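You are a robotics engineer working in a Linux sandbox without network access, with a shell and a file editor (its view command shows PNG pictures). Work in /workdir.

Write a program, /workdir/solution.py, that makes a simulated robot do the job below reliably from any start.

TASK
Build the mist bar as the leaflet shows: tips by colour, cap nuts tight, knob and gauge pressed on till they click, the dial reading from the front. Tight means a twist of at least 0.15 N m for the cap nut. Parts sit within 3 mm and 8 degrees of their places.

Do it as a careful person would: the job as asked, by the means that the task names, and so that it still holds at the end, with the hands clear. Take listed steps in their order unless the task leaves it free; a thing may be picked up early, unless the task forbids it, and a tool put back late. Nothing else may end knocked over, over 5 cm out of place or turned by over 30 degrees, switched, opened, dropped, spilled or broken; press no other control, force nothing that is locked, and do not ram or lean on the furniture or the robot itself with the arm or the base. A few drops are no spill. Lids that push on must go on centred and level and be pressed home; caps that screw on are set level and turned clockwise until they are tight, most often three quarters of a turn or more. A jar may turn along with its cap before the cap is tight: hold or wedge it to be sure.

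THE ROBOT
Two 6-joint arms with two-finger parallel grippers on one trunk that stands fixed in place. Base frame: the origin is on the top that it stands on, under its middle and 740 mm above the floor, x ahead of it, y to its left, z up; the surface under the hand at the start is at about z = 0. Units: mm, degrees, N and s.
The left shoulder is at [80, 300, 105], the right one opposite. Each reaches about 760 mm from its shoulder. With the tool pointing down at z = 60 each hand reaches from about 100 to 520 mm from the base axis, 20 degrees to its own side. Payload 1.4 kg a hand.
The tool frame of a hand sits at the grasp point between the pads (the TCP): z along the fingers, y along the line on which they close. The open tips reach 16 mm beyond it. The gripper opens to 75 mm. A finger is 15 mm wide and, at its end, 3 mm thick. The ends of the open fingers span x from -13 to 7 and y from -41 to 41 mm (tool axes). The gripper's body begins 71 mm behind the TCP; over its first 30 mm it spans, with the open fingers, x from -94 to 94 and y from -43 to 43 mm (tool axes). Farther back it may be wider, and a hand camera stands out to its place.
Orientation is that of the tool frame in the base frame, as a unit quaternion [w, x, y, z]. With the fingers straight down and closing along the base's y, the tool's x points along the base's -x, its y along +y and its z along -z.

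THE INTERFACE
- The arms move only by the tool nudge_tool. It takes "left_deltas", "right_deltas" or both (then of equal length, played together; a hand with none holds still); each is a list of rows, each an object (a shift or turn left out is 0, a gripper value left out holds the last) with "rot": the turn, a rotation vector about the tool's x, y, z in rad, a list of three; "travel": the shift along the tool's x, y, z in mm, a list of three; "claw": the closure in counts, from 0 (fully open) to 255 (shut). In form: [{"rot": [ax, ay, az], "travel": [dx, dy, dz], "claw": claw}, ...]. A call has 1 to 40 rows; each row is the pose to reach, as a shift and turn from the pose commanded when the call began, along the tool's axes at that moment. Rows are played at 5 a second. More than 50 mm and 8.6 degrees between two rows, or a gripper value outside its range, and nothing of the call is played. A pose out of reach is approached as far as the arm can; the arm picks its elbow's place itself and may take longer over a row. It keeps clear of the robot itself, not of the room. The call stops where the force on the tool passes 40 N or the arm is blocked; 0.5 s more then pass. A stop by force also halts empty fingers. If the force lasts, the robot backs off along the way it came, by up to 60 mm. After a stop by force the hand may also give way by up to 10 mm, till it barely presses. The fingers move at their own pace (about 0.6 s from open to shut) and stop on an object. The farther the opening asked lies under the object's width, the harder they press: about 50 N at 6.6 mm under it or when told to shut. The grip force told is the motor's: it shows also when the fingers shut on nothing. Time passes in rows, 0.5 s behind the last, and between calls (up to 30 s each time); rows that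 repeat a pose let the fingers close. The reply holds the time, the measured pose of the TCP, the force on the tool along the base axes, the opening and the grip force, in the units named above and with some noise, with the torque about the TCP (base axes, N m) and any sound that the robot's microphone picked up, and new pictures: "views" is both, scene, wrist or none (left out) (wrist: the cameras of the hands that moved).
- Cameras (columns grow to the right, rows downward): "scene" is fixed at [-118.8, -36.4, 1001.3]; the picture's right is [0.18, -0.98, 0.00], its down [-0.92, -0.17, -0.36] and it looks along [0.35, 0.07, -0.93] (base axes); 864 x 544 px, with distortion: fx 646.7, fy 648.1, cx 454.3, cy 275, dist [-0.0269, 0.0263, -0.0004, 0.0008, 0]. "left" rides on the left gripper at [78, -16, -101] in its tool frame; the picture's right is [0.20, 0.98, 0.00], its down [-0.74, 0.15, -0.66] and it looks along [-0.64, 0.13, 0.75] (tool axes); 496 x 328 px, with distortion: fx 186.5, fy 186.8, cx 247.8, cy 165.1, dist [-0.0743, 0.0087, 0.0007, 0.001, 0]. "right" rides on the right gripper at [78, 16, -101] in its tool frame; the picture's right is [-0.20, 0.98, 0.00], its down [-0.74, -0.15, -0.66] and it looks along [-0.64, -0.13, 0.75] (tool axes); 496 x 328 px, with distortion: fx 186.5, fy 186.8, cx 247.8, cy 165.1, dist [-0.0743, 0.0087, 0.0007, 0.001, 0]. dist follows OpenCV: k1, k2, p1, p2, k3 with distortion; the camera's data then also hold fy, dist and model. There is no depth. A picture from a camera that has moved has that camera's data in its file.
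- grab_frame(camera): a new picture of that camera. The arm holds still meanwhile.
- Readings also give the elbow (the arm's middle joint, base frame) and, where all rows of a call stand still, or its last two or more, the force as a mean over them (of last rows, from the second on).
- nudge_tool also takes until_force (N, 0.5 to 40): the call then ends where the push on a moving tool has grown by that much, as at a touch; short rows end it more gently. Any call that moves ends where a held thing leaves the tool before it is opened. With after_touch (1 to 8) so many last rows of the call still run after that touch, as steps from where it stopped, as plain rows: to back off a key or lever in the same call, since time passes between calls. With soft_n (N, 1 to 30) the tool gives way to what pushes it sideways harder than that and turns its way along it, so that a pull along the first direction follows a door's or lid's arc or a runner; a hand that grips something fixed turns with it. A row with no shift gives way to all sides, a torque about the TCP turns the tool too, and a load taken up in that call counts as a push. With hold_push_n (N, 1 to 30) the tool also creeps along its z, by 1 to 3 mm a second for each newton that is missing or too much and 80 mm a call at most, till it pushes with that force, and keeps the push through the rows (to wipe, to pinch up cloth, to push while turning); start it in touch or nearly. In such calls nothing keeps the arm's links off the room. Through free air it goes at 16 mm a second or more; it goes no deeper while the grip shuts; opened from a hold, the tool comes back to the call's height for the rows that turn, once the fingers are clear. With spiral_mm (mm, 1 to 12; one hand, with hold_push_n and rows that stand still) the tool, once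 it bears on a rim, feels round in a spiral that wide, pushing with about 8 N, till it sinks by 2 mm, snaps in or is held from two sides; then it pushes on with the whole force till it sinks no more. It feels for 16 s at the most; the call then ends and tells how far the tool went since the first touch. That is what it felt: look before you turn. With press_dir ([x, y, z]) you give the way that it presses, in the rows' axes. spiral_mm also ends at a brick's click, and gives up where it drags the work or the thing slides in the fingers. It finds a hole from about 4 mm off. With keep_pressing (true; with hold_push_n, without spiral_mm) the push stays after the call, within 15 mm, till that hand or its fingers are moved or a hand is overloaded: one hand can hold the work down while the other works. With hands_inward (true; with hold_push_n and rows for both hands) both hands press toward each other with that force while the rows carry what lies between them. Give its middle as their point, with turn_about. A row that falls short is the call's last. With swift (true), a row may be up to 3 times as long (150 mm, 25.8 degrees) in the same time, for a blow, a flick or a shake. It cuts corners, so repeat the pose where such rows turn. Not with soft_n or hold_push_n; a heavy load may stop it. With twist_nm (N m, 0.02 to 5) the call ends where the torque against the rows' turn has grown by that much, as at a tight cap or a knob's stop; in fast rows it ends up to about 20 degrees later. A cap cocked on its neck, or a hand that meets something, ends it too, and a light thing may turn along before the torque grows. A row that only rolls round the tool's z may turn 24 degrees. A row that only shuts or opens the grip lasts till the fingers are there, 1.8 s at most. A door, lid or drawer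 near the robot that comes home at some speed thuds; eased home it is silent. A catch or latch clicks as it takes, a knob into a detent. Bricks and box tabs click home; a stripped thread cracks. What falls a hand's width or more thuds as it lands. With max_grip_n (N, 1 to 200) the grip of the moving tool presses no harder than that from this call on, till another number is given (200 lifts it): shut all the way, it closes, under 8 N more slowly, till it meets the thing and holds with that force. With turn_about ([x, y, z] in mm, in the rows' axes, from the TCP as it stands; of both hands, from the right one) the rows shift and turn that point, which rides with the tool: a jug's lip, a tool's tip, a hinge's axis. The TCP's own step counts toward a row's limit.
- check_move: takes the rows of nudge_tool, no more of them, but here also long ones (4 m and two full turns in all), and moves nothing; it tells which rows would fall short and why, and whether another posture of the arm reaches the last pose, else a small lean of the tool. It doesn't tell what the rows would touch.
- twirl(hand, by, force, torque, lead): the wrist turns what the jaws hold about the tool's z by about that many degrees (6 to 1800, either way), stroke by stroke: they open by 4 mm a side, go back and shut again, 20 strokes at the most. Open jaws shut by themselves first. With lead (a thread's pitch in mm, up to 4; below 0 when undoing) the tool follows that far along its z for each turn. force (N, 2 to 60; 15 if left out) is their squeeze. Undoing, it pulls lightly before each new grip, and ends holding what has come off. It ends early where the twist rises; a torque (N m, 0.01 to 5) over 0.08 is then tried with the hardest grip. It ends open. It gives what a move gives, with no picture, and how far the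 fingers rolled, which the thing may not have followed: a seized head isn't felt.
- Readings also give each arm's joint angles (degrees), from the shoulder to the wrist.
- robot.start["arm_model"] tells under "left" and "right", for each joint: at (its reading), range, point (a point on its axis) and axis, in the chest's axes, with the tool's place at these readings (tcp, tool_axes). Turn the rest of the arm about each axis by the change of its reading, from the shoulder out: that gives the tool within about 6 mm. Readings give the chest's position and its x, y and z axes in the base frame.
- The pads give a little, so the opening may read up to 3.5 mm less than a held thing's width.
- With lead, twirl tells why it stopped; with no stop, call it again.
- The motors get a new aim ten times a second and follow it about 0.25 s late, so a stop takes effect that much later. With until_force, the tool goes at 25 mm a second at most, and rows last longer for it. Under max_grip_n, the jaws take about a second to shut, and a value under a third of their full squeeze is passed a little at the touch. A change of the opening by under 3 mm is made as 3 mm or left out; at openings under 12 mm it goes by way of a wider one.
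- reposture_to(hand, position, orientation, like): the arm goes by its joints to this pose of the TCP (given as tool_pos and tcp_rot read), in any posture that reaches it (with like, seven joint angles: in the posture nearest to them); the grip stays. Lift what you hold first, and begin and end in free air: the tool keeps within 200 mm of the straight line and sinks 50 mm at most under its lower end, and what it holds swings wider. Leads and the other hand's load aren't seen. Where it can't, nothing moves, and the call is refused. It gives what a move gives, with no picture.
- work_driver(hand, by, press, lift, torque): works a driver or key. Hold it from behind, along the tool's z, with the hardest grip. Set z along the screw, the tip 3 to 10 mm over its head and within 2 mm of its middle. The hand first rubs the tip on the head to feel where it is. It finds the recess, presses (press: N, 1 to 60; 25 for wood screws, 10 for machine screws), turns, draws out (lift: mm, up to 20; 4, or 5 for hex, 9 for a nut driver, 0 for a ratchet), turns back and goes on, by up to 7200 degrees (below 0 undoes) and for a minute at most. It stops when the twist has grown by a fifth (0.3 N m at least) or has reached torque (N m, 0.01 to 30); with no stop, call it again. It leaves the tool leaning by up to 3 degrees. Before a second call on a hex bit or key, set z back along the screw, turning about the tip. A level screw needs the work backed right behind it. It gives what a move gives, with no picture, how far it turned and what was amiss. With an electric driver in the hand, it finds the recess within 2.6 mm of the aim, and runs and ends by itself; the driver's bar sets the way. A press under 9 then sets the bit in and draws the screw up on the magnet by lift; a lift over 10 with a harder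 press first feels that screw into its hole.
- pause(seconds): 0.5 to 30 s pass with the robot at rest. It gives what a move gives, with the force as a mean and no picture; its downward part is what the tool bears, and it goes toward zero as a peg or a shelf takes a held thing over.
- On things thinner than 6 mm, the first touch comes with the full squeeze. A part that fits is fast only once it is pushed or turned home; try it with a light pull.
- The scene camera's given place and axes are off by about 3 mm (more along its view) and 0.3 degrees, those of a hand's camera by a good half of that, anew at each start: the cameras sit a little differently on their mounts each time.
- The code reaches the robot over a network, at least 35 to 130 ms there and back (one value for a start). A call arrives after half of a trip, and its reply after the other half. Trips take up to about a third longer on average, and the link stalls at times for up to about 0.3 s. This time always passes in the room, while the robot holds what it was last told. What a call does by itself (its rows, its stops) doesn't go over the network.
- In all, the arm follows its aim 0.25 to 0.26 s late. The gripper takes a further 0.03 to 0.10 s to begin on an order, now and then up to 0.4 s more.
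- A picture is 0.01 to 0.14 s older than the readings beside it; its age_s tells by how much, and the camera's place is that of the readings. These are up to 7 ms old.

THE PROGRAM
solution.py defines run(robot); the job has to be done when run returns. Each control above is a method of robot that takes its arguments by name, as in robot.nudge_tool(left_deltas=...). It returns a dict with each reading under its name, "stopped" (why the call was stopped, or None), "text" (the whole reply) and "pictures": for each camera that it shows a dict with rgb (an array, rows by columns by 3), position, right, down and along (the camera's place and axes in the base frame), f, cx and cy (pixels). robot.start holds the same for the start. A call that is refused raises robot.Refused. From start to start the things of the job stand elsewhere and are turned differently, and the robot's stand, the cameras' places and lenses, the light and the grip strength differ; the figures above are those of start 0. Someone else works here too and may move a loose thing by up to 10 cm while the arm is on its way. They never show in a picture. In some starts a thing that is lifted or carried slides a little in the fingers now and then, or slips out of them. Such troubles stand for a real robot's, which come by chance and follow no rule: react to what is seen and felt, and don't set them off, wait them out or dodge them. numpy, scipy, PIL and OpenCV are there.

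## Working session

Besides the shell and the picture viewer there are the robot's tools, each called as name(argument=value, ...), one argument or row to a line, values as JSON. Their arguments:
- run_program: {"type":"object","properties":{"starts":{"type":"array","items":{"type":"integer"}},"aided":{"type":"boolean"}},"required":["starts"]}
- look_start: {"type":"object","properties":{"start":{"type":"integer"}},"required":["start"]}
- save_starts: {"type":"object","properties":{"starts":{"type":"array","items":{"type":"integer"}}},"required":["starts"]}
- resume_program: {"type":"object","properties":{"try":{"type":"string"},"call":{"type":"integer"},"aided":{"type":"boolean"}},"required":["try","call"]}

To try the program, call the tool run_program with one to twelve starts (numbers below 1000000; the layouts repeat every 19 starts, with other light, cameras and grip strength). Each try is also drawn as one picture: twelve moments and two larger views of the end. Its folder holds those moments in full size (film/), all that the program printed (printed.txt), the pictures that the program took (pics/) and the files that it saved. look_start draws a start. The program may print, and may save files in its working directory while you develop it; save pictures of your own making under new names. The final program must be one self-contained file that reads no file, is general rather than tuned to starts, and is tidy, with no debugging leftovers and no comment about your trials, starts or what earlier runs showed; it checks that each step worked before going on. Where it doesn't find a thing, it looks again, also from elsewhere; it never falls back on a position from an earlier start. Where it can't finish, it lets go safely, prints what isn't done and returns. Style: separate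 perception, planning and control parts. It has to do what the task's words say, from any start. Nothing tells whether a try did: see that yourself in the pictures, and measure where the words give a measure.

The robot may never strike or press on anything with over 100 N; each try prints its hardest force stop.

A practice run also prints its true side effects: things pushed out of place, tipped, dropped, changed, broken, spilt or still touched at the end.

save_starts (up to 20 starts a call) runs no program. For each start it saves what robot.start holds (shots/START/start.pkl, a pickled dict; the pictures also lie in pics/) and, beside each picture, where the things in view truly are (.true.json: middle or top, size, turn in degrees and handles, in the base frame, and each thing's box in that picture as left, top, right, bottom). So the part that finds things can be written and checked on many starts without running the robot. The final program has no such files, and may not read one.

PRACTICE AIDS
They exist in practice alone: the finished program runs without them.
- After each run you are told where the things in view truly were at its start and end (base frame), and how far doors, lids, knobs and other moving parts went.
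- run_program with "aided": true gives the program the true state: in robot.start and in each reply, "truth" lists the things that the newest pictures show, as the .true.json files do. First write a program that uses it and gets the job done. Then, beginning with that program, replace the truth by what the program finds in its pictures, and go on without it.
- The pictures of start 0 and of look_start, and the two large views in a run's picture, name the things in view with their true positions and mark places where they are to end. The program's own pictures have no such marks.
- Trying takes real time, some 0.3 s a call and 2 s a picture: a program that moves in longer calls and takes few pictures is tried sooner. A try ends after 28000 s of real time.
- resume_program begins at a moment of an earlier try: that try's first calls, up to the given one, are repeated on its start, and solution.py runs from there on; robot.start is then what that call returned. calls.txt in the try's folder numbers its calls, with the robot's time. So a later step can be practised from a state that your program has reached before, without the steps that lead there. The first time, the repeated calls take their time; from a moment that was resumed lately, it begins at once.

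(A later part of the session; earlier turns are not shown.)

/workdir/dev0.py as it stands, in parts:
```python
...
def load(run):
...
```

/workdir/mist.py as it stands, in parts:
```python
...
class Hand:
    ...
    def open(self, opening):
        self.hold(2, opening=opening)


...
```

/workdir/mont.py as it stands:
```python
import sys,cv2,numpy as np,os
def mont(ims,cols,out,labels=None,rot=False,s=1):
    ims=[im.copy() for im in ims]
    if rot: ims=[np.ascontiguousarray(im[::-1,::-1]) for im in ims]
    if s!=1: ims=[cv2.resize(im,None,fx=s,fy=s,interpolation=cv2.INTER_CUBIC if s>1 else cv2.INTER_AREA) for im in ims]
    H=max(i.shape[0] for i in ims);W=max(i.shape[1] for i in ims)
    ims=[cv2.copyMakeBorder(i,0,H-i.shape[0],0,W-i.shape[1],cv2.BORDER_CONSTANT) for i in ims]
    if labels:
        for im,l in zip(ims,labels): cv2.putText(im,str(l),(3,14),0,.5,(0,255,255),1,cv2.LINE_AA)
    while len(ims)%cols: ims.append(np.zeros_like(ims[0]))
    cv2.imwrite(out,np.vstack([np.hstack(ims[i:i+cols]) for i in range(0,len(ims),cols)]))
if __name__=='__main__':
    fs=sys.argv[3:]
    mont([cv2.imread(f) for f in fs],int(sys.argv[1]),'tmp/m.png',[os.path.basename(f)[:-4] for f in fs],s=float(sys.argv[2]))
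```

```bash
cd /workdir; cat src/h_skills.py src/i_handling.py; cat solution.py; cat devkit.py
```

```text
# =============================================================================
# Control: looking around, taking parts and putting them in
# =============================================================================

# Where the left hand looks from, as x, y, z, yaw and tilt; the right hand mirrors them.
INNER_VIEWS = [(260, 300, 135, 0, 0), (230, 120, 135, 0, 0), (200, 150, 135, -100, 0), (200, 0, 130, -90, 0),
               (260, -10, 125, 35, 8)]
OUTER_VIEWS = [(320, 0, 120, -30, 10), (340, 110, 130, 0, 0), (340, 190, 130, -85, -8), (330, 330, 135, 15, 0),
               (320, 480, 130, 10, 10), (240, 490, 135, 70, 0), (170, 420, 125, 100, 0)]
PARKED = 230, 360, 140, 20, 0


def view_pose(hand, x, y, z, yaw, tilt):
    side = np.sign(hand.arm.base[1])
    return pose((x, side * y, z), pointing(side * rad(yaw), rad(tilt)))


class Worker:
    """Moves the two hands over the table, one at a time."""

    def __init__(self, robot):
        self.hands = [Hand(robot, side) for side in ("left", "right")]
        self.scene = Scene([hand.arm for hand in self.hands])
        self.planner = Planner(self.scene, [hand.arm for hand in self.hands])
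        self.busy = None

    def hand_of(self, arm):
        return next(hand for hand in self.hands if hand.arm is arm)

    def travel(self, hand, tool, held=(), **options):
        """Takes the hand over the things on the table to above a pose, after parking the other hand."""
        other = next(each for each in self.hands if each is not hand)
        if self.busy is other:
            self.travel(other, view_pose(other, *PARKED))
        self.busy = hand
        if above(hand.tool, held)[2, 3] > hand.tool[2, 3] + 6:
            if not hand.glide(above(hand.tool, held), 100):
                return False
        solids = self.scene.solids() + arm_solids(other.arm, other.joints, other.opening)
        end = hand.arm.solve(above(tool, held))
        path = route(hand.arm, hand.joints, end, solids)
        return hand.follow(path + hand.aim_for(end) - end, 200, **options)

    def views(self, hand, tools, opening=0):
        """Pictures from those of some tool poses that have room."""
        pictures = []
        for tool in tools:
            reached = hand.arm.tool(hand.arm.solve(tool))
            if room_around(hand.arm, reached[None], (0,), self.scene.solids())[0] > 15:
                self.travel(hand, tool, opening=opening, look=True)
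                pictures.append(hand.look())
        return pictures

    def survey(self):
        """Looks over the whole table, calibrates the arms and finds the things. Tells whether the bar was found."""
        scene, pictures = self.scene, [hand.look() for hand in self.hands]
        for hand in self.hands:
            tools = [view_pose(hand, *view) for view in INNER_VIEWS]
            pictures += self.views(hand, tools[:1], 75) + self.views(hand, tools[1:2], 20) + self.views(hand, tools[2:])
        if scene.calibrate(pictures):
            scene.leaflet = find_leaflet(top_view(pictures, 3, scene.robot_solids + scene.bar.solids()))
        for hand, order in zip(self.hands[::-1], (1, -1)):
            tools = [view_pose(hand, *view) for view in OUTER_VIEWS[::order]]
            pictures += self.views(hand, [tool for tool in tools if scene.bar is None or scene.on_table(tool[:3, 3], 50)])
        if not scene.calibrate(pictures):
            return False
        scene.find_fixtures(pictures)
        scene.find_parts(pictures)
        scene.refine_calibration(pictures)
        return True


# =============================================================================
# Control: taking a part and putting it in its place
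# =============================================================================

class Trouble(Exception):
    """A step did not go as planned; the part has to be found anew."""


class Handler:
    """Carries out one move of one part."""

    HOVER = 2.5          # height over a rim from which the part is aimed
    PROBE = 5.0          # how far the aim goes under a rim; the soft arm turns that into about 3 N
    CAUGHT = 2.5         # depth under the rim that shows that the part has found its way in

    def __init__(self, worker, move):
        self.worker, self.scene, self.move = worker, worker.scene, move
        self.hand, self.kind, self.hold = worker.hand_of(move.arm), move.part.kind, None

    def track(self, tool, reach=6):
        """The grasp, following the part to where the hand's camera shows it."""
        part = self.move.part
        seen = located(part, [self.hand.look()], self.scene.solids(without=part), reach)
        if seen.score < FAIR_SCORE:
            raise Trouble(f"the {self.kind.name} is not where it was")
        tool, part.pose = seen.pose @ inverse(part.pose) @ tool, seen.pose
        return tool

    def feel_floor(self, tool):
        """The grasp, corrected in height by touching what the part rests on, if the fingertips come that near to it."""
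        hand, part = self.hand, self.move.part
        gap = apply(tool, FINGERTIP)[:, 2].min() - self.scene.floor_at(part.middle)
        room = room_around(hand.arm, raised(tool, 1 - gap)[None], (self.move.opening,), self.scene.solids(without=part))[0]
        if gap > 10 or room < 0.5:
            return tool
        hand.glide(raised(tool, 3 - gap), 40)
        hand.inch(hand.tool[:3, 3], (tool[2, 3] - gap - 7 - hand.tool[2, 3]) * Z_AXIS, SHOULDER, 4)
        error = np.clip(apply(hand.tool, FINGERTIP)[:, 2].min() - self.scene.floor_at(part.middle), -4, 4)
        trace('  floor', round(gap, 1), 'err %.1f' % error, hand.reply[hand.side + '_force'])  #DEV
        part.pose = raised(part.pose, error)
        return raised(tool, error)

    def take(self):
        hand, part, grip = self.hand, self.move.part, self.kind.grip
        self.worker.travel(hand, self.move.grasp, opening=self.move.opening, look=True)
        tool = self.track(self.move.grasp)
        hand.glide(raised(tool, 22), 100, look=True)
        tool = self.feel_floor(self.track(tool))
        for attempt in range(6):
            miss = tool[:3, 3] - hand.tool[:3, 3]
            if attempt and norm(miss[:2]) < 1.2 and abs(miss[2]) < 0.7:
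                break
            if norm(miss) > 4:
                hand.glide(tool, look=True)
            else:
                hand.inch(hand.tool[:3, 3], miss, SHOULDER + WRIST, look=True)
            tool = self.track(tool, 4)
        trace('  take tries', attempt, 'miss', miss)  #DEV
        hand.close(grip.force)
        if abs(hand.opening - grip.width + 1) > 3.5:
            hand.open(self.move.opening)
            raise Trouble(f"the fingers did not close on the {self.kind.name}")
        self.hold = Hold(hand.look(), located(part, [hand.look()], self.scene.solids(without=part), 4))
        trace('  closed %.1f' % hand.opening, 'mid', apply(self.hold.grip, self.kind.shape.middle), truth(self.kind, part.middle))  #DEV
        self.scene.loose.remove(part)
        hand.glide(raised(hand.tool, 30), 60, look=True)
        self.held_pose()

    def held_pose(self):
        """The part's pose in the newest picture."""
        hand = self.hand
        frame = self.hold.seen_in(hand.look(), self.scene.solids()) if hand.opening > self.kind.grip.width / 3 else None
        if frame is None:
            raise Trouble(f"the {self.kind.name} has slipped out of the fingers")
        return frame

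    def tool_for(self, goal):
        """The tool's pose, near the planned one, that brings the part as it is held now to a pose."""
        rotation = self.move.release[:3, :3]
        rotation = turn_onto(rotation @ self.hold.grip[:3, 2], goal[:3, 2]) @ rotation
        return pose(goal[:3, 3] - rotation @ self.hold.grip[:3, 3], rotation)

    def miss(self, port):
        """The part's foot, and the way from there to the middle of the rim, as the newest picture shows them."""
        frame = self.held_pose()
        mouth = self.scene.mouth(self.hand.look(), port, [(self.kind.shape, frame)])
        self.shown = frame, mouth  #DEV
        return frame[:3, 3], mouth + self.kind.fit.entry * Z_AXIS - frame[:3, 3]

    def touch_down(self, port, aside=0.0, tolerance=0.45):
        """Aims at the rim's middle, or `aside` it, and lowers the part till it rests. Tells how deep it has come."""
        hand = self.hand
        for attempt in range(8):
            foot, miss = self.miss(port)
            falling = hand.slopes(foot)[SHOULDER[0]]
            across = (miss + aside * hand.tool[:3, 1] - falling * miss[2] / falling[2]) * (1, 1, 0)
            hovering = abs(miss[2] + self.HOVER) < 1.2
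            if hovering and norm(across) < tolerance * (1 + attempt / 6) or attempt == 7:
                break
            if hovering and norm(across) < 2.5:
                hand.inch(foot, across, WRIST, look=True)
            else:
                hand.inch(foot, across + (miss[2] + self.HOVER) * Z_AXIS, SHOULDER + WRIST, look=True)
        trace('   hover', attempt, local(hand, miss), 'lean %.0f' % deg(angle_between(self.shown[0][:3, 2], Z_AXIS)), truth(self.kind, apply(self.shown[0], self.kind.shape.middle) - self.shown[1] + self.scene.port(port)[:3, 3] * (1, 1, 0), hand))  #DEV
        hand.inch(foot, (miss[2] - self.PROBE - 2 * (not self.hold.height_known)) * Z_AXIS, SHOULDER, 3, look=True)
        return self.miss(port)[1][2]

    def back_off(self, port):
        """Lifts the part off the rim on which it stands, after noting how high it sits in the fingers."""
        foot, miss = self.miss(port)
        self.hold.stands_at(self.hand.look(), self.held_pose(), foot[2] + miss[2])
        trace('   rim z %.1f' % miss[2], 'then', local(self.hand, self.miss(port)[1]), truth(self.kind, apply(self.shown[0], self.kind.shape.middle) - self.shown[1] + self.scene.port(port)[:3, 3] * (1, 1, 0), self.hand))  #DEV
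        self.hand.inch(foot, self.HOVER * Z_AXIS, SHOULDER, look=True)

    def engage(self, port):
        """Gets the part started in or on its place."""
        hand, rim = self.hand, raised(self.scene.port(port), self.kind.fit.entry - PORT_TOP)
        self.worker.travel(hand, self.tool_for(rim), [self.hold.corners()], look=True)
        self.held_pose()
        hand.glide(raised(self.tool_for(rim), 10), 80, look=True)
        hand.glide(shifted(hand.tool, self.miss(port)[1] + 5 * Z_AXIS), 40, look=True)
        for _ in range(10):
            if not self.hold.height_known:
                self.touch_down(port, 4.0, 1.0)
                self.back_off(port)
            depth = self.touch_down(port)
            if 0.7 < depth < self.CAUGHT + 1:
                hand.wiggle(look=True)
                depth = self.miss(port)[1][2]
            trace('  peck', local(hand, self.miss(port)[1]), hand.reply[hand.side + '_force'], shot(self, port))  #DEV
            if depth > self.CAUGHT:
                return
            if depth < 0.7:
                self.back_off(port)
            else:
                hand.inch(hand.tool[:3, 3], (depth + self.HOVER) * Z_AXIS, SHOULDER, look=True)
        raise Trouble(f"the {self.kind.name} does not go in")

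    def sink(self, port):
        """Lowers the engaged part as far as the fingers allow."""
        hand, fit = self.hand, self.kind.fit
        for attempt in range(3):
            short = fit.entry - fit.release - self.miss(port)[1][2]
            if short < 1:
                break
            hand.glide(raised(hand.tool, -short - 2), 15, look=True)
            if attempt:
                hand.wiggle(look=True)
        trace('  sunk', attempt, local(hand, self.miss(port)[1]), 'tips %.1f' % apply(hand.tool, FINGERTIP)[:, 2].min(), truth(self.kind, apply(self.shown[0], self.kind.shape.middle), hand))  #DEV

    def let_go(self):
        self.hand.ease()
        self.hand.open(self.kind.grip.width + 8)
        self.hand.glide(raised(self.hand.tool, 24), 60, look=True)
        self.hold = None
import sys
sys.path.insert(0,'/workdir')
from devkit import *
def note(hand): return ' | '.join(l for l in hand.reply['text'].split('\n') if not l.startswith(('left','right','time_s','chest')) and 'pics/' not in l)[:230]
def run(robot):
    r=begin(robot)
    try:
        w=Worker(r);w.survey();sc=w.scene;trace('surveyed',len(r.log),len(sc.loose))
        for kd,n in [(STRAINER,n) for n in(1,2,3)]+[(SEAL,n) for n in(1,2,3)]+[(TIPS[c],n) for n,c in zip((1,2,3),sc.patch_colours)]+[(SPOOL,0),(KNOB,0),(GAUGE,4),(NUT,1),(NUT,2)]:
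            goal=raised(sc.port(n),kd.fit.seat-PORT_TOP)
            ms=[m for p in sc.loose if p.kind is kd for m in w.planner.moves(p,[goal],kd.fit.release-kd.fit.seat)]
            if not ms: trace('no move',kd.name);continue
            m=min(ms,key=lambda m:m.cost);trace(kd.name,n,w.hand_of(m.arm).side,yt(m.grasp),yt(m.release),'call',len(r.log))
            h=Handler(w,m);hand=h.hand
            try:
                h.take()
                if kd is NUT:
                    rim=raised(sc.port(n),1);w.travel(hand,raised(h.tool_for(rim),30),[h.hold.corners()],look=True);hand.glide(raised(h.tool_for(rim),32),60,look=True)
                    for z in(30,20,10,8):
                        hand.glide(shifted(hand.tool,h.miss(n)[1]+z*Z_AXIS),30,look=True);trace('  nut',local(hand,h.miss(n)[1]),truth(kd,apply(h.shown[0],kd.shape.middle),hand))
                    for z in(4,0,-4,-8,-12):
                        hand.glide(raised(hand.tool,h.miss(n)[1][2]+z),20,look=True);hand.wiggle(look=True);trace('  nut',z,local(hand,h.miss(n)[1]),hand.reply[hand.side+'_force'],truth(kd,apply(h.shown[0],kd.shape.middle),hand),note(hand),shot(h,n))
                    for i in range(8):
                        hand.take_in(r.twirl(hand=hand.side,by=90,force=15,torque=.25,lead=2));t=truth_of(r,kd,goal[:3,3]);txt=note(hand);hand.relax();hand.look();t=truth_of(r,kd,goal[:3,3])
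                        trace('  twirl',hand.reply['time_s'],t and(t['centre'],t['foot_top_z'],t['tilt'],t.get('yaw_deg',t.get('turn'))),txt)
                    trace(t)
                else:
                    h.engage(n)
                    if kd in(KNOB,GAUGE):
                        for F in(3,6,10,15,20,25,30):
                            hand.play([hand.joints+hand.arm.lead_for(hand.joints,-F*Z_AXIS)]*3,look=True);trace('  press',F,local(hand,h.miss(n)[1]),hand.reply[hand.side+'_force'],truth(kd,apply(h.shown[0],kd.shape.middle),hand),note(hand))
                    else: h.sink(n)
                h.let_go();part=Part(kd,goal);sc.stacks[n].append(part);trace('  left',truth(kd,part.middle,hand));snap(hand,part.solids(),part.middle,'left')
            except Trouble as e: trace('TROUBLE',e);hand.open(40)
    finally: end()
"""development only: recording wrapper, replay helpers, drawing"""
import pickle,os,time,glob
import numpy as np,cv2
import mist
from mist import *
from mont import mont
np.set_printoptions(precision=2,suppress=True,linewidth=190)
class Rec:
    def __init__(s,robot): s.r=robot;s.start=robot.start;s.log=[('start',{},robot.start)];s.Refused=robot.Refused
    def __getattr__(s,name):
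        def f(**k):
            o=getattr(s.r,name)(**k);s.log.append((name,{a:b for a,b in k.items() if 'deltas' not in a}|{'hand':k.get('hand') or ('left' if 'left_deltas' in k else 'right')},o));return o
        return f
    def save(s,name='log.pkl'): pickle.dump(s.log,open(name,'wb'))
    def truth(s): return merged_truth(s.log)
NAME={'green strainer':STRAINER,'black seal':SEAL,'cap nut':NUT,'brass valve spool':SPOOL,'orange valve knob':KNOB,'pressure gauge':GAUGE,**{c+' spray tip':TIPS[c] for c in TIPS}}
def merged_truth(log):
    T=[]
    for n,k,o in log:
        for t in o.get('truth') or []:
            T=[u for u in T if not(u['name']==t['name'] and (norm(np.array(u['centre'])-t['centre'])<8 or t['name'] not in('green strainer','black seal','cap nut')))]+[t]
    return T
class Fake:
    def __init__(s,start): s.start=start
def replay(path):
    log=pickle.load(open(path,'rb'));hands={h:Hand(Fake(log[0][2]),h) for h in('left','right')};pics=[]
    for h in hands.values(): h.picture.side=h.side;h.picture.call=0;pics.append(h.picture)
    for i,(n,k,o) in enumerate(log[1:],1):
        if 'left_tool_pos' in o:
            h=hands[k['hand']];h.take_in(o)
            if h.picture: h.picture.side=h.side;h.picture.call=i;pics.append(h.picture)
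    return log,hands,pics
def draw(p,items,s=3,around=None,size=40,flip=True):
    im=cv2.resize(np.clip(p.rgb[...,::-1]*(125/p.table_colour[1]),0,255).astype('u1'),None,fx=s,fy=s,interpolation=cv2.INTER_CUBIC)
    for solid,T in items:
        if not p.lens.shows(p.pixels(apply(T,solid.middle)),-30): continue
        for u in outline_of(p,solid,T,[]).pixels: cv2.circle(im,tuple(int(v) for v in np.round(((u+.5)*s-.5)*8)),4,(255,0,255),-1,cv2.LINE_AA,3)
    if around is not None:
        c=p.pixels(around).round().astype(int).clip(size,[495-size,327-size]);im=im[(c[1]-size)*s:(c[1]+size)*s,(c[0]-size)*s:(c[0]+size)*s]
    return im[::-1,::-1] if flip else im
def rim_fit(items):
    """items: (picture, shape, frame, others); prints dr,dz per rim"""
    from collections import defaultdict
    A=defaultdict(list)
    for p,sh,F,oth in items:
        o=outline_of(p,sh,F,oth)
        if len(o.pixels)<8: continue
        off,w=edge_offsets(p,o.pixels,o.normals,2.0)
        rr=norm(o.points[:,:2],axis=1);rad_=np.c_[unit(o.points[:,:2]),0*rr]
        jr=((p.pixels(apply(F,o.points+.01*rad_))-o.pixels)*o.normals).sum(1)/.01
        jz=((p.pixels(apply(F,o.points+.01*Z_AXIS))-o.pixels)*o.normals).sum(1)/.01
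        for i in range(len(rr)):
            m=np.flatnonzero((abs(sh.profile[:,0]-rr[i])<1e-3)&(abs(sh.profile[:,1]-o.points[i,2])<1e-3))
            if len(m): A['rim',*map(float,sh.profile[m[0]])].append((jr[i],jz[i],off[i],w[i]))
            else: A['side',float(round(rr[i])),0].append((jr[i],0,off[i],w[i]))
    for k,a in sorted(A.items()):
        a=np.array(a);x=np.zeros(2)
        for _ in range(10):
            w=a[:,3]/(1+((a[:,2]-a[:,:2]@x)/.5)**2);N=a[:,:2].T@(w[:,None]*a[:,:2])+.01*np.eye(2);x=np.linalg.solve(N,a[:,:2].T@(w*a[:,2]))
        if len(a)>20: print('   ',k,'n',len(a),'w%.2f'%a[:,3].mean(),'dr,dz',x)
def cached_scene(k):
    d=pickle.load(open(f'/workdir/tmp/scene{k}.pkl','rb'));hands={h:Hand(Fake(d['start']),h) for h in('left','right')}
    for s,h in hands.items(): h.arm.errors=d['errors'][s];h.arm.side=s
    sc=Scene([h.arm for h in hands.values()])
    sc.bar=Fixture([(b,pose()) for b in BAR_BLOCKS]+list(zip(PORT_SHAPES,map(pose,PORT_PLACES))),d['bar']);sc.leaflet=Fixture([(LEAFLET_BLOCK,pose())],d['leaf'])
    sc.boards=[Fixture(BOARD_BLOCKS+BOARD_LAYOUTS[i].pegs,p,BOARD_LAYOUTS[i]) for p,i in d['boards']];sc.loose=[Part(KINDS[i],p,1.5) for i,p in d['parts']];sc.bare_table=d['bare'];sc.patch_colours=TIP_COLOURS
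    return hands,sc
def yt(T):
    yaw=heading_of(np.cross(T[:3,1],Z_AXIS));z=T[:3,2]
    return '%d/%d'%(round(deg(yaw)),round(deg(np.arctan2(z[:2]@(np.cos(yaw),np.sin(yaw)),-z[2]))))
def truth_of(r,kind,near):
    T=[t for t in (r.log[-1][2].get('truth') or []) if NAME.get(t['name']) is kind]
    if not T: return None
    t=min(T,key=lambda t:norm(np.array(t['centre'])-near));return t
def tstr(r,kind,near):
    t=truth_of(r,kind,near)
    return 'T?' if t is None or norm(np.array(t['centre'])-near)>40 else 'T%s t%d z%s'%(np.round(np.array(t['centre'])-near,1).tolist(),t['tilt'],t['foot_top_z'])

AIMS=[]
def log_aims():
    old=Hand.play
    def play(s,path,*a,**k):
        before=s.joints.copy();ok=old(s,path,*a,**k);r=s.reply
        AIMS.append(dict(side=s.side,before=before,aim=np.array(path[-1]),q=s.joints.copy(),F=r[s.side+'_force'],M=r.get(s.side+'_mean force'),T=r[s.side+'_ft_torque'],ok=ok,k=list(k),t=r['time_s'],n=len(path)))
        return ok
    Hand.play=play

class Replay:
    Refused=RuntimeError
    def __init__(s,path): s.log=pickle.load(open(path,'rb'));s.start=s.log[0][2];s.i=0
    def __getattr__(s,name):
        def f(**k):
            s.i+=1;assert s.log[s.i][0]==name,(s.i,name,s.log[s.i][0]);return s.log[s.i][2]
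        return f
def calibrated(path,n=27):
    log,hands,pics=replay(path);sv=[p for p in pics if p.call<n]
    sc=Scene([h.arm for h in hands.values()]);sc.calibrate(sv);sc.find_fixtures(sv);sc.find_parts(sv);sc.refine_calibration(sv)
    return log,hands,{p.call:p for p in pics},sc

class Dev: r=None;log=None;shots=[]
def trace(*a): print(*[x for x in a if x is not None],file=Dev.log,flush=True)
def local(hand,v):
    y=unit(hand.tool[:3,1]*(1,1,0));x=np.cross(y,Z_AXIS);return '(%.1f %.1f %.1f)'%(v@x,v@y,v[2])
def truth(kind,near,hand=None):
    t=truth_of(Dev.r,kind,near)
    if t is None or norm(np.array(t['centre'])-near)>40: return 'T?'
    d=np.array(t['centre'])-near
    return 'T%s t%d z%d-%d'%(local(hand,d-(1.3,.3,0)) if hand else '(%.1f %.1f %.1f)'%tuple(d),t['tilt'],*t['foot_top_z'])
def snap(hand,items,c,tag):
    im=np.ascontiguousarray(draw(hand.look(),items,4,c,36));cv2.putText(im,tag,(3,18),0,.7,(0,255,255),1,cv2.LINE_AA);Dev.shots.append(im)
def shot(h,port): snap(h.hand,[(h.kind.shape,h.shown[0])],h.shown[0][:3,3],h.kind.name[:6]+' %d'%len(Dev.r.log))
def begin(robot):
    Dev.r=Rec(robot);Dev.log=open('log.txt','w')
    for f in(trace,local,truth,shot,snap): setattr(mist,f.__name__,f)
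    return Dev.r
def end():
    Dev.r.save()
    if Dev.shots: mont(Dev.shots,10,'shots.png',s=.5)
```

```bash
cd /workdir; cat runs/018_start2/log.txt | cut -c1-200 | head -150; ls start0/pics runs/018_start2 | head -40
```

```text
surveyed 27 15
strainer 1 left 45/0 -30/0 call 27
  take tries 2 miss [ 0.43 -0.39  0.34]
  closed 16.1 mid [ 1.23  0.51 16.75] T(1.1 -0.7 0.6) t0 z0-36
   hover 1 (-0.2 -3.2 -2.1) lean 1 T(-0.7 0.2 2.5) t2 z51-88
   rim z 1.8 then (0.9 -2.7 0.0) T(0.2 0.7 0.6) t2 z47-84
   hover 1 (-0.0 -0.1 -2.5) lean 1 T(0.0 -0.0 1.1) t2 z50-87
  peck (0.2 -0.0 5.2) [0.5, 0.5, -0.3]
  sunk 1 (0.3 -0.0 15.1) tips 49.6 T(-0.3 0.6 1.2) t2 z32-69
  left T(0.2 -0.0 0.6) t0 z26-62
strainer 2 left 30/0 -45/0 call 47
  take tries 3 miss [-0.33 -0.31  0.44]
  closed 16.1 mid [-0.15 -0.09 16.67] T(2.5 2.2 0.6) t1 z0-36
   hover 5 (-0.4 -4.0 -2.3) lean 2 T(1.0 -0.7 -0.6) t2 z49-86
   rim z -1.0 then (-0.6 -4.1 -0.0) T(-0.1 -0.1 0.6) t2 z48-84
   hover 3 (-0.4 0.6 -2.2) lean 1 T(0.1 -0.0 0.4) t1 z50-86
  peck (-0.5 -0.4 4.1) [-3.8, 4.7, -2.0]
  sunk 1 (0.4 -0.4 15.9) tips 51.8 T(-0.0 0.1 0.7) t3 z32-69
  left T(0.1 -0.1 0.6) t0 z26-62
strainer 3 left 0/10 -45/10 call 75
  take tries 4 miss [ 0.05 -0.08 -0.23]
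  closed 16.1 mid [ 0.44 -0.44 17.55] T(1.5 1.8 0.6) t4 z0-37
   hover 1 (-0.1 -2.9 -3.2) lean 1 T(0.2 -0.7 1.4) t3 z51-88
   rim z 0.1 then (0.3 -4.2 -0.0) T(-0.1 -1.2 0.6) t3 z48-85
   hover 4 (0.4 0.2 -2.3) lean 1 T(0.1 -1.5 0.3) t4 z50-87
  peck (0.6 0.1 0.4) [-5.1, 7.1, -0.8]
   rim z 0.4 then (1.1 0.0 0.0) T(-0.0 -0.9 0.6) t4 z47-84
   hover 1 (-0.6 -0.4 -3.0) lean 0 T(0.0 -1.4 0.6) t4 z50-87
  peck (0.6 -2.0 6.9) [1.3, -1.6, 1.6]
  sunk 1 (0.4 -1.7 16.9) tips 49.0 T(0.1 -0.6 1.3) t3 z30-67
  left T(-0.1 -0.3 0.6) t0 z26-62
seal 1 left -15/0 -30/0 call 104
  floor 8.2 err 2.3 [2.3, 0.2, 7.2]
  take tries 4 miss [-0.11 -0.25  0.07]
  closed 15.4 mid [-0.54  0.02 13.43] T(2.5 1.0 -1.1) t3 z13-18
   hover 2 (-0.9 -4.0 -2.8) lean 2 T(-0.4 -0.4 0.3) t2 z65-70
   rim z 0.5 then (0.2 -4.1 0.0) T(0.5 -0.5 0.2) t2 z61-66
   hover 2 (-0.2 0.2 -2.9) lean 2 T(-0.0 0.2 0.3) t3 z64-69
  peck (1.0 -0.1 4.5) [-0.6, 1.8, -0.9]
  sunk 1 (1.1 -0.1 7.8) tips 53.4 T(0.2 0.4 0.3) t3 z54-59
  left T(0.2 -0.0 0.1) t0 z53-57
seal 2 left 15/0 -45/0 call 130
  floor 8.2 err 2.3 [-0.3, 2.8, 6.9]
  take tries 2 miss [ 0.06 -0.92  0.32]
  closed 15.9 mid [-0.99 -0.14 13.38] T(3.5 1.2 -1.2) t1 z12-17
   hover 1 (-0.1 -4.4 -1.6) lean 2 T(0.6 -1.0 -0.5) t2 z62-67
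   rim z -0.6 then (0.2 -4.1 0.0) T(0.2 0.1 0.2) t2 z62-67
   hover 2 (-0.3 0.1 -3.0) lean 1 T(-0.3 -0.1 0.2) t1 z65-69
  peck (0.6 0.0 6.1) [-2.1, 1.3, -2.8]
  sunk 1 (1.0 -0.1 8.3) tips 54.0 T(-0.3 0.4 0.8) t1 z54-58
  left T(0.1 -0.1 0.1) t0 z53-57
seal 3 left 45/-10 45/-10 call 154
  floor 8.2 err 2.8 [-1.0, 1.9, 6.9]
  take tries 1 miss [ 0.29 -0.58 -0.44]
  closed 16.1 mid [ 0.22 -0.34 15.64] T(3.4 1.9 -1.6) t4 z12-18
   hover 1 (-0.5 -4.6 -1.4) lean 2 T(-0.8 -0.2 0.7) t2 z64-68
   rim z 0.6 then (0.5 -4.2 0.1) T(0.2 0.3 0.2) t2 z62-66
   hover 5 (0.1 -0.2 -1.7) lean 1 T(-0.2 -0.1 0.4) t3 z63-69
  peck (0.2 0.1 6.1) [0.4, 1.2, -0.3]
  sunk 1 (0.7 0.2 7.5) tips 55.6 T(1.3 1.0 0.5) t5 z54-60
  left T(-0.3 0.1 0.1) t0 z53-57
red tip 1 right -60/20 60/20 call 180
  floor 7.0 err 1.4 [-2.5, -1.2, 6.1]
  take tries 1 miss [-0.72  0.83 -0.23]
  closed 9.9 mid [ 3.03  0.15 15.29] T(1.0 -2.4 -0.3) t1 z5-23
   hover 2 (-0.5 -4.3 -3.0) lean 1 T(3.7 0.4 0.1) t0 z65-83
   rim z -0.4 then (-1.0 -4.1 -0.0) T(3.1 0.5 0.1) t1 z62-80
   hover 2 (-0.5 -0.3 -2.4) lean 0 T(2.5 0.1 -0.3) t2 z64-83
  peck (-0.3 -0.4 0.1) [-0.7, -1.4, 0.5]
   rim z 0.1 then (-0.2 -0.5 -0.0) T(2.8 -0.1 0.1) t2 z62-80
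   hover 2 (-0.0 -0.3 -3.1) lean 1 T(2.9 0.1 0.0) t2 z64-83
  peck (0.7 -0.2 -0.2) [-4.4, -7.1, -0.4]
   rim z -0.2 then (0.4 -0.1 -0.0) T(3.4 0.3 0.1) t2 z62-80
   hover 1 (-0.5 -0.1 -1.7) lean 1 T(2.4 0.3 -0.6) t2 z63-82
  peck (-0.3 -0.1 -0.0) [-1.7, -2.6, 0.3]
   rim z -0.0 then (-0.3 -0.2 0.0) T(2.6 0.2 0.1) t2 z62-80
   hover 2 (-0.8 -0.2 -2.9) lean 1 T(2.2 0.2 0.2) t2 z65-83
  peck (-0.4 -0.2 0.1) [1.3, 0.9, 2.7]
   rim z 0.1 then (-0.3 -0.2 -0.0) T(2.7 0.2 0.1) t2 z61-80
   hover 6 (-0.9 -0.6 -2.7) lean 1 T(2.9 0.3 0.4) t2 z64-83
  peck (-1.8 -0.5 0.0) [5.0, 7.4, 4.6]
   rim z 0.0 then (-2.0 -0.6 -0.0) T(3.1 -0.0 0.1) t3 z61-80
   hover 7 (0.0 -0.3 -1.6) lean 1 T(2.9 0.1 -0.5) t3 z63-82
  peck (-0.1 -0.3 -0.1) [-1.5, -1.8, 1.2]
   rim z -0.1 then (-0.2 -0.2 0.0) T(3.5 0.6 0.1) t3 z61-80
   hover 3 (-0.1 -0.2 -2.4) lean 1 T(2.7 0.2 -0.3) t3 z63-83
  peck (0.1 -0.0 -0.1) [-1.0, -2.4, 1.3]
   rim z -0.1 then (0.0 0.1 0.0) T(2.9 0.4 0.1) t3 z61-80
   hover 4 (-0.5 -0.1 -2.7) lean 1 T(2.8 -0.6 0.4) t3 z64-83
  peck (-0.4 0.0 0.1) [1.2, 2.8, 3.8]
   rim z 0.1 then (-0.3 0.0 -0.0) T(3.9 0.0 0.1) t3 z61-80
   hover 4 (-0.8 -0.3 -3.5) lean 1 T(3.5 -0.3 -0.4) t3 z65-84
  peck (-0.5 -0.0 -0.1) [-1.3, -2.7, 0.5]
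   rim z -0.1 then (-0.6 -0.0 -0.0) T(3.6 -0.0 0.1) t3 z61-80
   hover 0 (-0.5 -0.1 -2.3) lean 1 T(2.4 0.3 -0.2) t3 z63-82
  peck (2.0 -0.3 4.5) [-3.9, -5.7, -1.3]
  sunk 0 (2.0 -0.3 4.5) tips 65.9 T(3.5 -0.6 0.1) t4 z57-76
  left T(-0.0 -0.2 0.1) t0 z57-75
yellow tip 2 left -120/10 -45/10 call 252
  floor 7.0 err 3.3 [-0.1, 3.8, 2.5]
  take tries 3 miss [-0.13 -0.76 -0.04]
  closed 9.9 mid [ 1.46  0.45 17.5 ] T(0.5 -0.9 -2.2) t0 z5-24
   hover 2 (-0.9 -3.7 -1.9) lean 24 T(2.8 0.5 5.0) t14 z66-89
   rim z 3.4 then (1.0 -3.9 -0.1) T(4.7 0.3 1.8) t15 z60-84
   hover 2 (0.1 -0.1 -2.7) lean 25 T(3.9 -0.3 2.2) t15 z63-86
  peck (-1.2 0.5 4.2) [-5.8, 6.6, -1.9]
  sunk 0 (-1.2 0.5 4.2) tips 68.9 T(5.0 1.3 1.9) t15 z56-80
  left T(0.1 -0.1 0.1) t0 z57-75
blue tip 3 right 105/0 -15/0 call 278
  floor 7.0 err 1.9 [-1.2, -0.8, 6.9]
  take tries 2 miss [0.55 0.1  0.52]
  closed 9.9 mid [ 0.54 -0.09 12.85] T(0.4 0.9 -0.8) t0 z5-23
   hover 1 (-0.0 -3.7 -3.5) lean 6 T(1.5 -0.6 4.7) t19 z67-92
   rim z 3.7 then (2.4 -2.8 0.1) T(2.7 -0.1 1.2) t19 z60-84
   hover 2 (0.2 0.0 -2.1) lean 5 T(1.7 -0.3 2.1) t18 z63-86
  peck (0.3 -0.4 4.1) [3.8, 1.8, 1.2]
  sunk 0 (0.3 -0.4 4.1) tips 64.1 T(4.8 -1.1 1.3) t19 z56-80
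  left T(-0.2 -0.2 0.1) t0 z57-75
spool 0 left -75/0 -30/0 call 302
  take tries 5 miss [ 0.82 -1.28  0.42]
  closed 12.9 mid [ 1.29  0.22 11.53] T(2.2 0.9 -0.0) t1 z0-39
   hover 2 (-0.6 -4.9 -2.0) lean 2 T(0.5 -0.4 1.0) t2 z51-89
   rim z -1.0 then (-4.1 -5.1 0.0) T(-1.3 -1.1 0.1) t2 z48-86
   hover 3 (0.1 0.1 -2.4) lean 7 T(-0.5 -0.9 0.7) t1 z51-90
  peck (1.0 0.3 0.2) [2.5, -2.6, 3.6]
   rim z 0.2 then (1.1 0.2 -0.0) T(-1.2 -0.4 0.1) t2 z48-86
   hover 2 (-0.3 -0.1 -1.9) lean 6 T(-1.1 -1.1 0.2) t2 z50-88
  peck (0.6 -0.1 -0.9) [-2.5, 1.1, 1.9]
   rim z -0.9 then (0.2 -0.2 0.0) T(-1.0 -1.2 0.1) t2 z48-86
   hover 1 (-0.4 -0.4 -2.7) lean 6 T(-1.8 -0.7 1.4) t2 z51-90
  peck (0.5 -0.4 0.7) [-1.8, 1.4, 2.6]
   rim z 0.7 then (0.9 -0.3 0.0) T(-0.8 -0.6 0.1) t3 z48-86
   hover 2 (-0.1 -0.3 -2.6) lean 6 T(-1.5 -0.8 0.5) t2 z51-89
  peck (0.1 -0.6 0.0) [-0.7, 1.0, 3.1]
   rim z 0.0 then (0.1 -0.6 0.0) T(-0.7 -0.5 0.1) t3 z48-87
   hover 4 (0.1 -0.1 -1.8) lean 5 T(-0.7 -0.1 0.3) t3 z49-88
  peck (0.0 -0.3 -0.1) [1.6, -0.3, 4.8]
   rim z -0.1 then (-0.0 -0.3 0.0) T(-1.0 -0.3 0.1) t4 z47-87
   hover 4 (-0.6 -0.0 -2.6) lean 5 T(-0.9 -1.0 -0.5) t3 z50-89
  peck (-0.0 -0.0 0.0) [0.7, -0.1, 5.6]
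   rim z 0.0 then (-0.0 0.0 0.0) T(-0.5 -0.9 0.1) t4 z47-87
   hover 1 (-0.3 0.1 -3.0) lean 5 T(-0.6 -0.9 1.1) t3 z51-90
  peck (0.4 0.1 -0.1) [-1.6, 0.3, 2.3]
   rim z -0.1 then (0.4 0.1 -0.0) T(-1.6 -0.5 0.1) t4 z47-87
   hover 1 (-0.4 -0.0 -2.6) lean 5 T(-0.9 -1.1 0.4) t4 z50-89
  peck (0.1 0.1 -0.2) [-0.9, 0.2, 4.0]
   rim z -0.2 then (0.1 -0.0 0.0) T(-0.6 -1.0 0.1) t4 z47-87
   hover 1 (-0.2 0.3 -2.0) lean 5 T(-0.7 -0.8 0.1) t4 z50-89
  peck (0.1 -0.0 0.2) [-1.5, 0.6, 2.7]
   rim z 0.2 then (0.2 -0.1 0.0) T(-1.0 -0.3 0.1) t4 z47-87
runs/018_start2:
calls.txt
film
film.png
log.pkl
log.txt
pics
printed.txt
shots.png
solution.py

start0/pics:
000_left.json
000_left.png
000_right.json
000_right.png
000_scene.json
000_scene.png
```

View /workdir/start0/pics/000_scene.png

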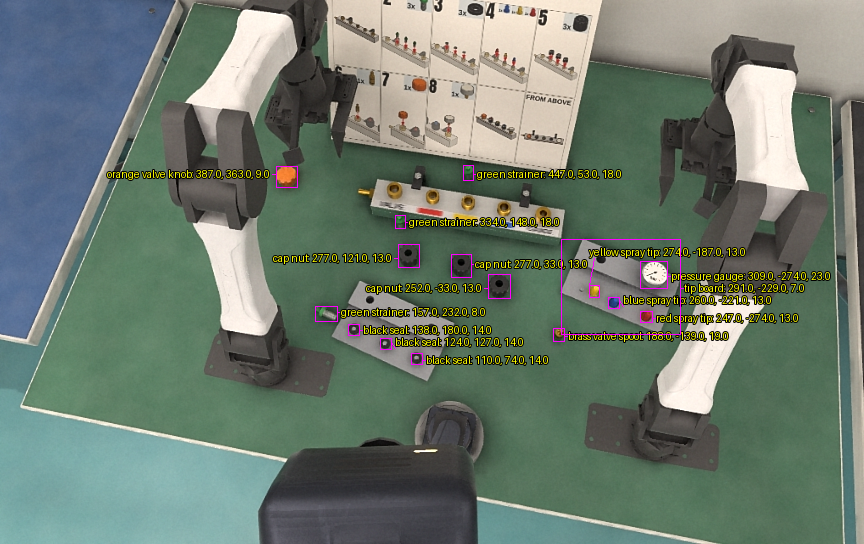

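```bash
cd /workdir; cat runs/018_start2/log.txt | cut -c1-260 | tail -n +151; cat runs/018_start2/printed.txt | tail -20; cat mont.py; python3 -c "
import pickle
log=pickle.load(open('runs/018_start2/log.pkl','rb'))
print(len(log),log[-1][2]['time_s'])
T={}
for n,k,o in log:
    for t in o.get('truth') or []: T[t['name']]=t
for t in T.values(): print(t)
"
```

```text
   hover 2 (0.2 -0.1 -1.4) lean 5 T(-0.9 -0.3 0.6) t4 z49-89
  peck (-0.1 -0.3 0.1) [1.2, -0.7, 4.1]
   rim z 0.1 then (-0.0 -0.3 0.0) T(-1.3 -0.5 0.1) t5 z47-87
TROUBLE the spool does not go in
knob 0 left 15/0 -30/0 call 363
  floor 5.0 err -0.7 [-1.9, 0.7, 3.7]
  take tries 5 miss [0.25 0.12 0.2 ]
  closed 32.9 mid [-0.63  0.93 11.4 ] T(3.6 -0.5 1.0) t0 z0-19
   hover 4 (0.5 -3.4 -2.1) lean 27 T(0.7 0.2 0.2) t2 z60-80
   rim z 7.2 then (6.9 -1.6 0.4) T(6.0 1.5 -7.5) t4 z50-71
   hover 3 (0.1 -0.3 -2.4) lean 28 T(6.7 2.2 -7.2) t2 z54-73
  peck (0.8 0.9 1.9) [3.7, -2.1, 2.5]
   hover 6 (0.2 -0.3 -2.6) lean 28 T(5.9 1.7 -7.3) t1 z54-73
  peck (1.9 0.8 1.0) [-5.8, 2.2, -0.5]
   hover 6 (-0.8 0.0 -1.6) lean 27 T(6.2 1.4 -7.4) t2 z53-72
  peck (1.5 0.9 1.3) [-0.4, 0.2, 2.4]
   hover 2 (-0.6 -0.2 -2.1) lean 26 T(6.2 1.2 -8.0) t3 z52-72
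  peck (1.5 0.7 0.8) [0.2, -0.6, 2.3]
   hover 1 (-0.5 0.2 -2.1) lean 25 T(6.2 1.5 -8.0) t4 z52-73
  peck (1.6 1.0 0.7) [-1.8, 0.0, 1.8]
   rim z 0.7 then (1.9 1.2 0.2) T(6.7 1.5 -8.8) t5 z49-70
   hover 4 (-1.0 -0.4 -3.3) lean 25 T(6.6 1.3 -8.2) t4 z53-74
  peck (1.3 1.1 0.1) [0.0, -0.1, 3.3]
   rim z 0.1 then (1.3 1.1 0.2) T(6.0 1.4 -7.8) t6 z49-71
   hover 1 (-0.5 0.5 -3.0) lean 24 T(6.1 1.7 -8.0) t5 z52-74
  peck (1.4 1.2 0.2) [-1.5, 0.6, 2.0]
   rim z 0.2 then (1.5 1.2 0.2) T(6.1 1.4 -7.9) t6 z48-71
   hover 2 (-0.1 -0.1 -2.0) lean 24 T(5.5 0.7 -8.0) t5 z51-73
  peck (1.7 1.3 0.2) [-0.7, -0.5, 3.7]
   rim z 0.2 then (1.8 1.3 0.2) T(6.4 1.5 -7.9) t6 z48-71
   hover 3 (-0.9 -0.4 -1.9) lean 23 T(6.4 1.3 -8.0) t6 z51-73
  peck (-0.8 -0.7 0.2) [-2.2, 0.0, 2.1]
   rim z 0.2 then (-0.8 -0.7 0.3) T(5.9 1.8 -7.8) t7 z48-71
   hover 1 (-0.8 -0.3 -3.6) lean 23 T(5.6 0.9 -7.7) t6 z53-75
  peck (1.5 1.1 0.2) [1.0, -0.4, 4.3]
   rim z 0.2 then (1.4 1.0 0.3) T(5.9 1.2 -7.9) t8 z48-71
TROUBLE the knob does not go in
gauge 4 right 30/0 30/0 call 440
  take tries 2 miss [ 0.53 -0.1   0.39]
  closed 39.3 mid [-0.4   0.17 17.67] T(0.5 0.7 0.3) t0 z4-42
   hover 4 (0.1 -4.2 -2.0) lean 1 T(-0.7 -0.1 0.3) t1 z50-89
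   rim z 0.1 then (1.1 -4.1 0.1) T(0.1 0.0 0.4) t1 z48-87
   hover 5 (0.5 -0.1 -1.4) lean 0 T(-1.4 -0.3 0.9) t0 z50-88
  peck (0.1 -0.5 5.3) [-0.7, -0.1, 0.2]
  press 3 (-0.9 -0.5 11.1) [-0.2, -0.6, -0.8] T(-0.7 -0.8 1.3) t1 z37-76 
  press 6 (-0.8 -0.2 12.8) [0.3, 0.3, 6.3] T(-1.3 -0.9 1.2) t1 z35-74 
  press 10 (-1.1 -0.4 13.5) [0.5, 1.1, 10.0] T(-1.3 -1.0 1.8) t1 z35-74 
  press 15 (-0.8 -0.3 14.3) [0.2, -0.5, 14.5] T(-0.8 -1.1 2.4) t1 z34-73 heard: snap
  press 20 (-0.5 -0.0 13.7) [2.2, 0.4, 20.1] T(-0.9 -1.0 2.7) t1 z34-72 
  press 25 (-0.5 -0.0 13.7) [0.3, -0.4, 24.3] T(-0.9 -0.8 3.6) t0 z34-72 
  press 30 (-0.4 0.1 12.9) [-0.8, -1.0, 30.2] T(0.7 -0.4 5.4) t0 z34-72 
  File "solution.py", line 33, in run
    h.let_go();part=Part(kd,goal);sc.stacks[n].append(part);trace('  left',truth(kd,part.middle,hand));snap(hand,part.solids(),part.middle,'left')
    ~~~~~~~~^^
  File "/workdir/mist.py", line 1782, in let_go
    self.hand.ease()
    ~~~~~~~~~~~~~~^^
  File "/workdir/mist.py", line 1550, in ease
    self.play([self.joints])
    ~~~~~~~~~^^^^^^^^^^^^^^^
  File "/workdir/mist.py", line 1462, in play
    self.take_in(self.robot.nudge_tool(**{self.side + "_deltas": rows}, views=views, **options))
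                 ~~~~~~~~~~~~~~~~~~~~~^^^^^^^^^^^^^^^^^^^^^^^^^^^^^^^^^^^^^^^^^^^^^^^^^^^^^^^^^
  File "/workdir/devkit.py", line 12, in f
    o=getattr(s.r,name)(**k);s.log.append((name,{a:b for a,b in k.items() if 'deltas' not in a}|{'hand':k.get('hand') or ('left' if 'left_deltas' in k else 'right')},o));return o
           ~~~~~~~~~~~~^^
Refused: row 1 steps farther than a row can; nothing moved
import sys,cv2,numpy as np,os
def mont(ims,cols,out,labels=None,rot=False,s=1):
    ims=[im.copy() for im in ims]
    if rot: ims=[np.ascontiguousarray(im[::-1,::-1]) for im in ims]
    if s!=1: ims=[cv2.resize(im,None,fx=s,fy=s,interpolation=cv2.INTER_CUBIC if s>1 else cv2.INTER_AREA) for im in ims]
    H=max(i.shape[0] for i in ims);W=max(i.shape[1] for i in ims)
    ims=[cv2.copyMakeBorder(i,0,H-i.shape[0],0,W-i.shape[1],cv2.BORDER_CONSTANT) for i in ims]
    if labels:
        for im,l in zip(ims,labels): cv2.putText(im,str(l),(3,14),0,.5,(0,255,255),1,cv2.LINE_AA)
    while len(ims)%cols: ims.append(np.zeros_like(ims[0]))
    cv2.imwrite(out,np.vstack([np.hstack(ims[i:i+cols]) for i in range(0,len(ims),cols)]))
if __name__=='__main__':
    fs=sys.argv[3:]
    mont([cv2.imread(f) for f in fs],int(sys.argv[1]),'tmp/m.png',[os.path.basename(f)[:-4] for f in fs],s=float(sys.argv[2]))
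471 719.6
{'name': 'green strainer', 'centre': [327.0, 40.0, 44.0], 'size': [17.0, 17.0, 36.0], 'yaw': -161.0, 'tilt': 0, 'foot_top_z': [26.0, 62.0]}
{'name': 'black seal', 'centre': [327.0, 101.0, 55.0], 'size': [17.0, 17.0, 4.0], 'yaw': -117.0, 'tilt': 0, 'foot_top_z': [53.0, 57.0]}
{'name': 'red spray tip', 'centre': [327.0, 100.0, 66.0], 'size': [17.0, 17.0, 18.0], 'yaw': 44.0, 'tilt': 0, 'foot_top_z': [57.0, 75.0]}
{'name': 'brass valve spool', 'centre': [383.0, 173.0, 7.0], 'size': [14.0, 14.0, 38.0], 'yaw': -42.0, 'tilt': 90, 'foot_top_z': [-2.0, 17.0]}
{'name': 'cap nut', 'centre': [183.0, -43.0, 13.0], 'size': [32.0, 32.0, 25.0], 'yaw': -111.0, 'tilt': 0, 'foot_top_z': [0.0, 25.0]}
{'name': 'orange valve knob', 'centre': [327.0, 165.0, 58.0], 'size': [34.0, 34.0, 18.0], 'yaw': 92.0, 'tilt': 0, 'foot_top_z': [49.0, 67.0]}
{'name': 'pressure gauge', 'centre': [327.0, -85.0, 53.0], 'size': [40.0, 40.0, 38.0], 'yaw': -65.0, 'tilt': 0, 'foot_top_z': [34.0, 72.0]}
{'name': 'leaflet', 'centre': [511.0, -76.0, 133.0], 'size': [420.0, 193.0, 265.0], 'yaw': -99.0, 'tilt': 0, 'foot_top_z': [0.0, 265.0]}
{'name': 'tip board', 'centre': [207.0, -206.0, 7.0], 'size': [170.0, 100.0, 14.0], 'yaw': -65.0, 'tilt': 0, 'foot_top_z': [0.0, 14.0]}
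{'name': 'strainer board', 'centre': [201.0, 240.0, 9.0], 'size': [170.0, 100.0, 17.0], 'yaw': -86.0, 'tilt': 0, 'foot_top_z': [0.0, 17.0]}
{'name': 'yellow spray tip', 'centre': [327.0, 40.0, 66.0], 'size': [17.0, 17.0, 18.0], 'yaw': 10.0, 'tilt': 0, 'foot_top_z': [57.0, 75.0]}
{'name': 'blue spray tip', 'centre': [327.0, -20.0, 66.0], 'size': [17.0, 17.0, 18.0], 'yaw': 172.0, 'tilt': 0, 'foot_top_z': [57.0, 75.0]}
```

View /workdir/runs/018_start2/shots.png

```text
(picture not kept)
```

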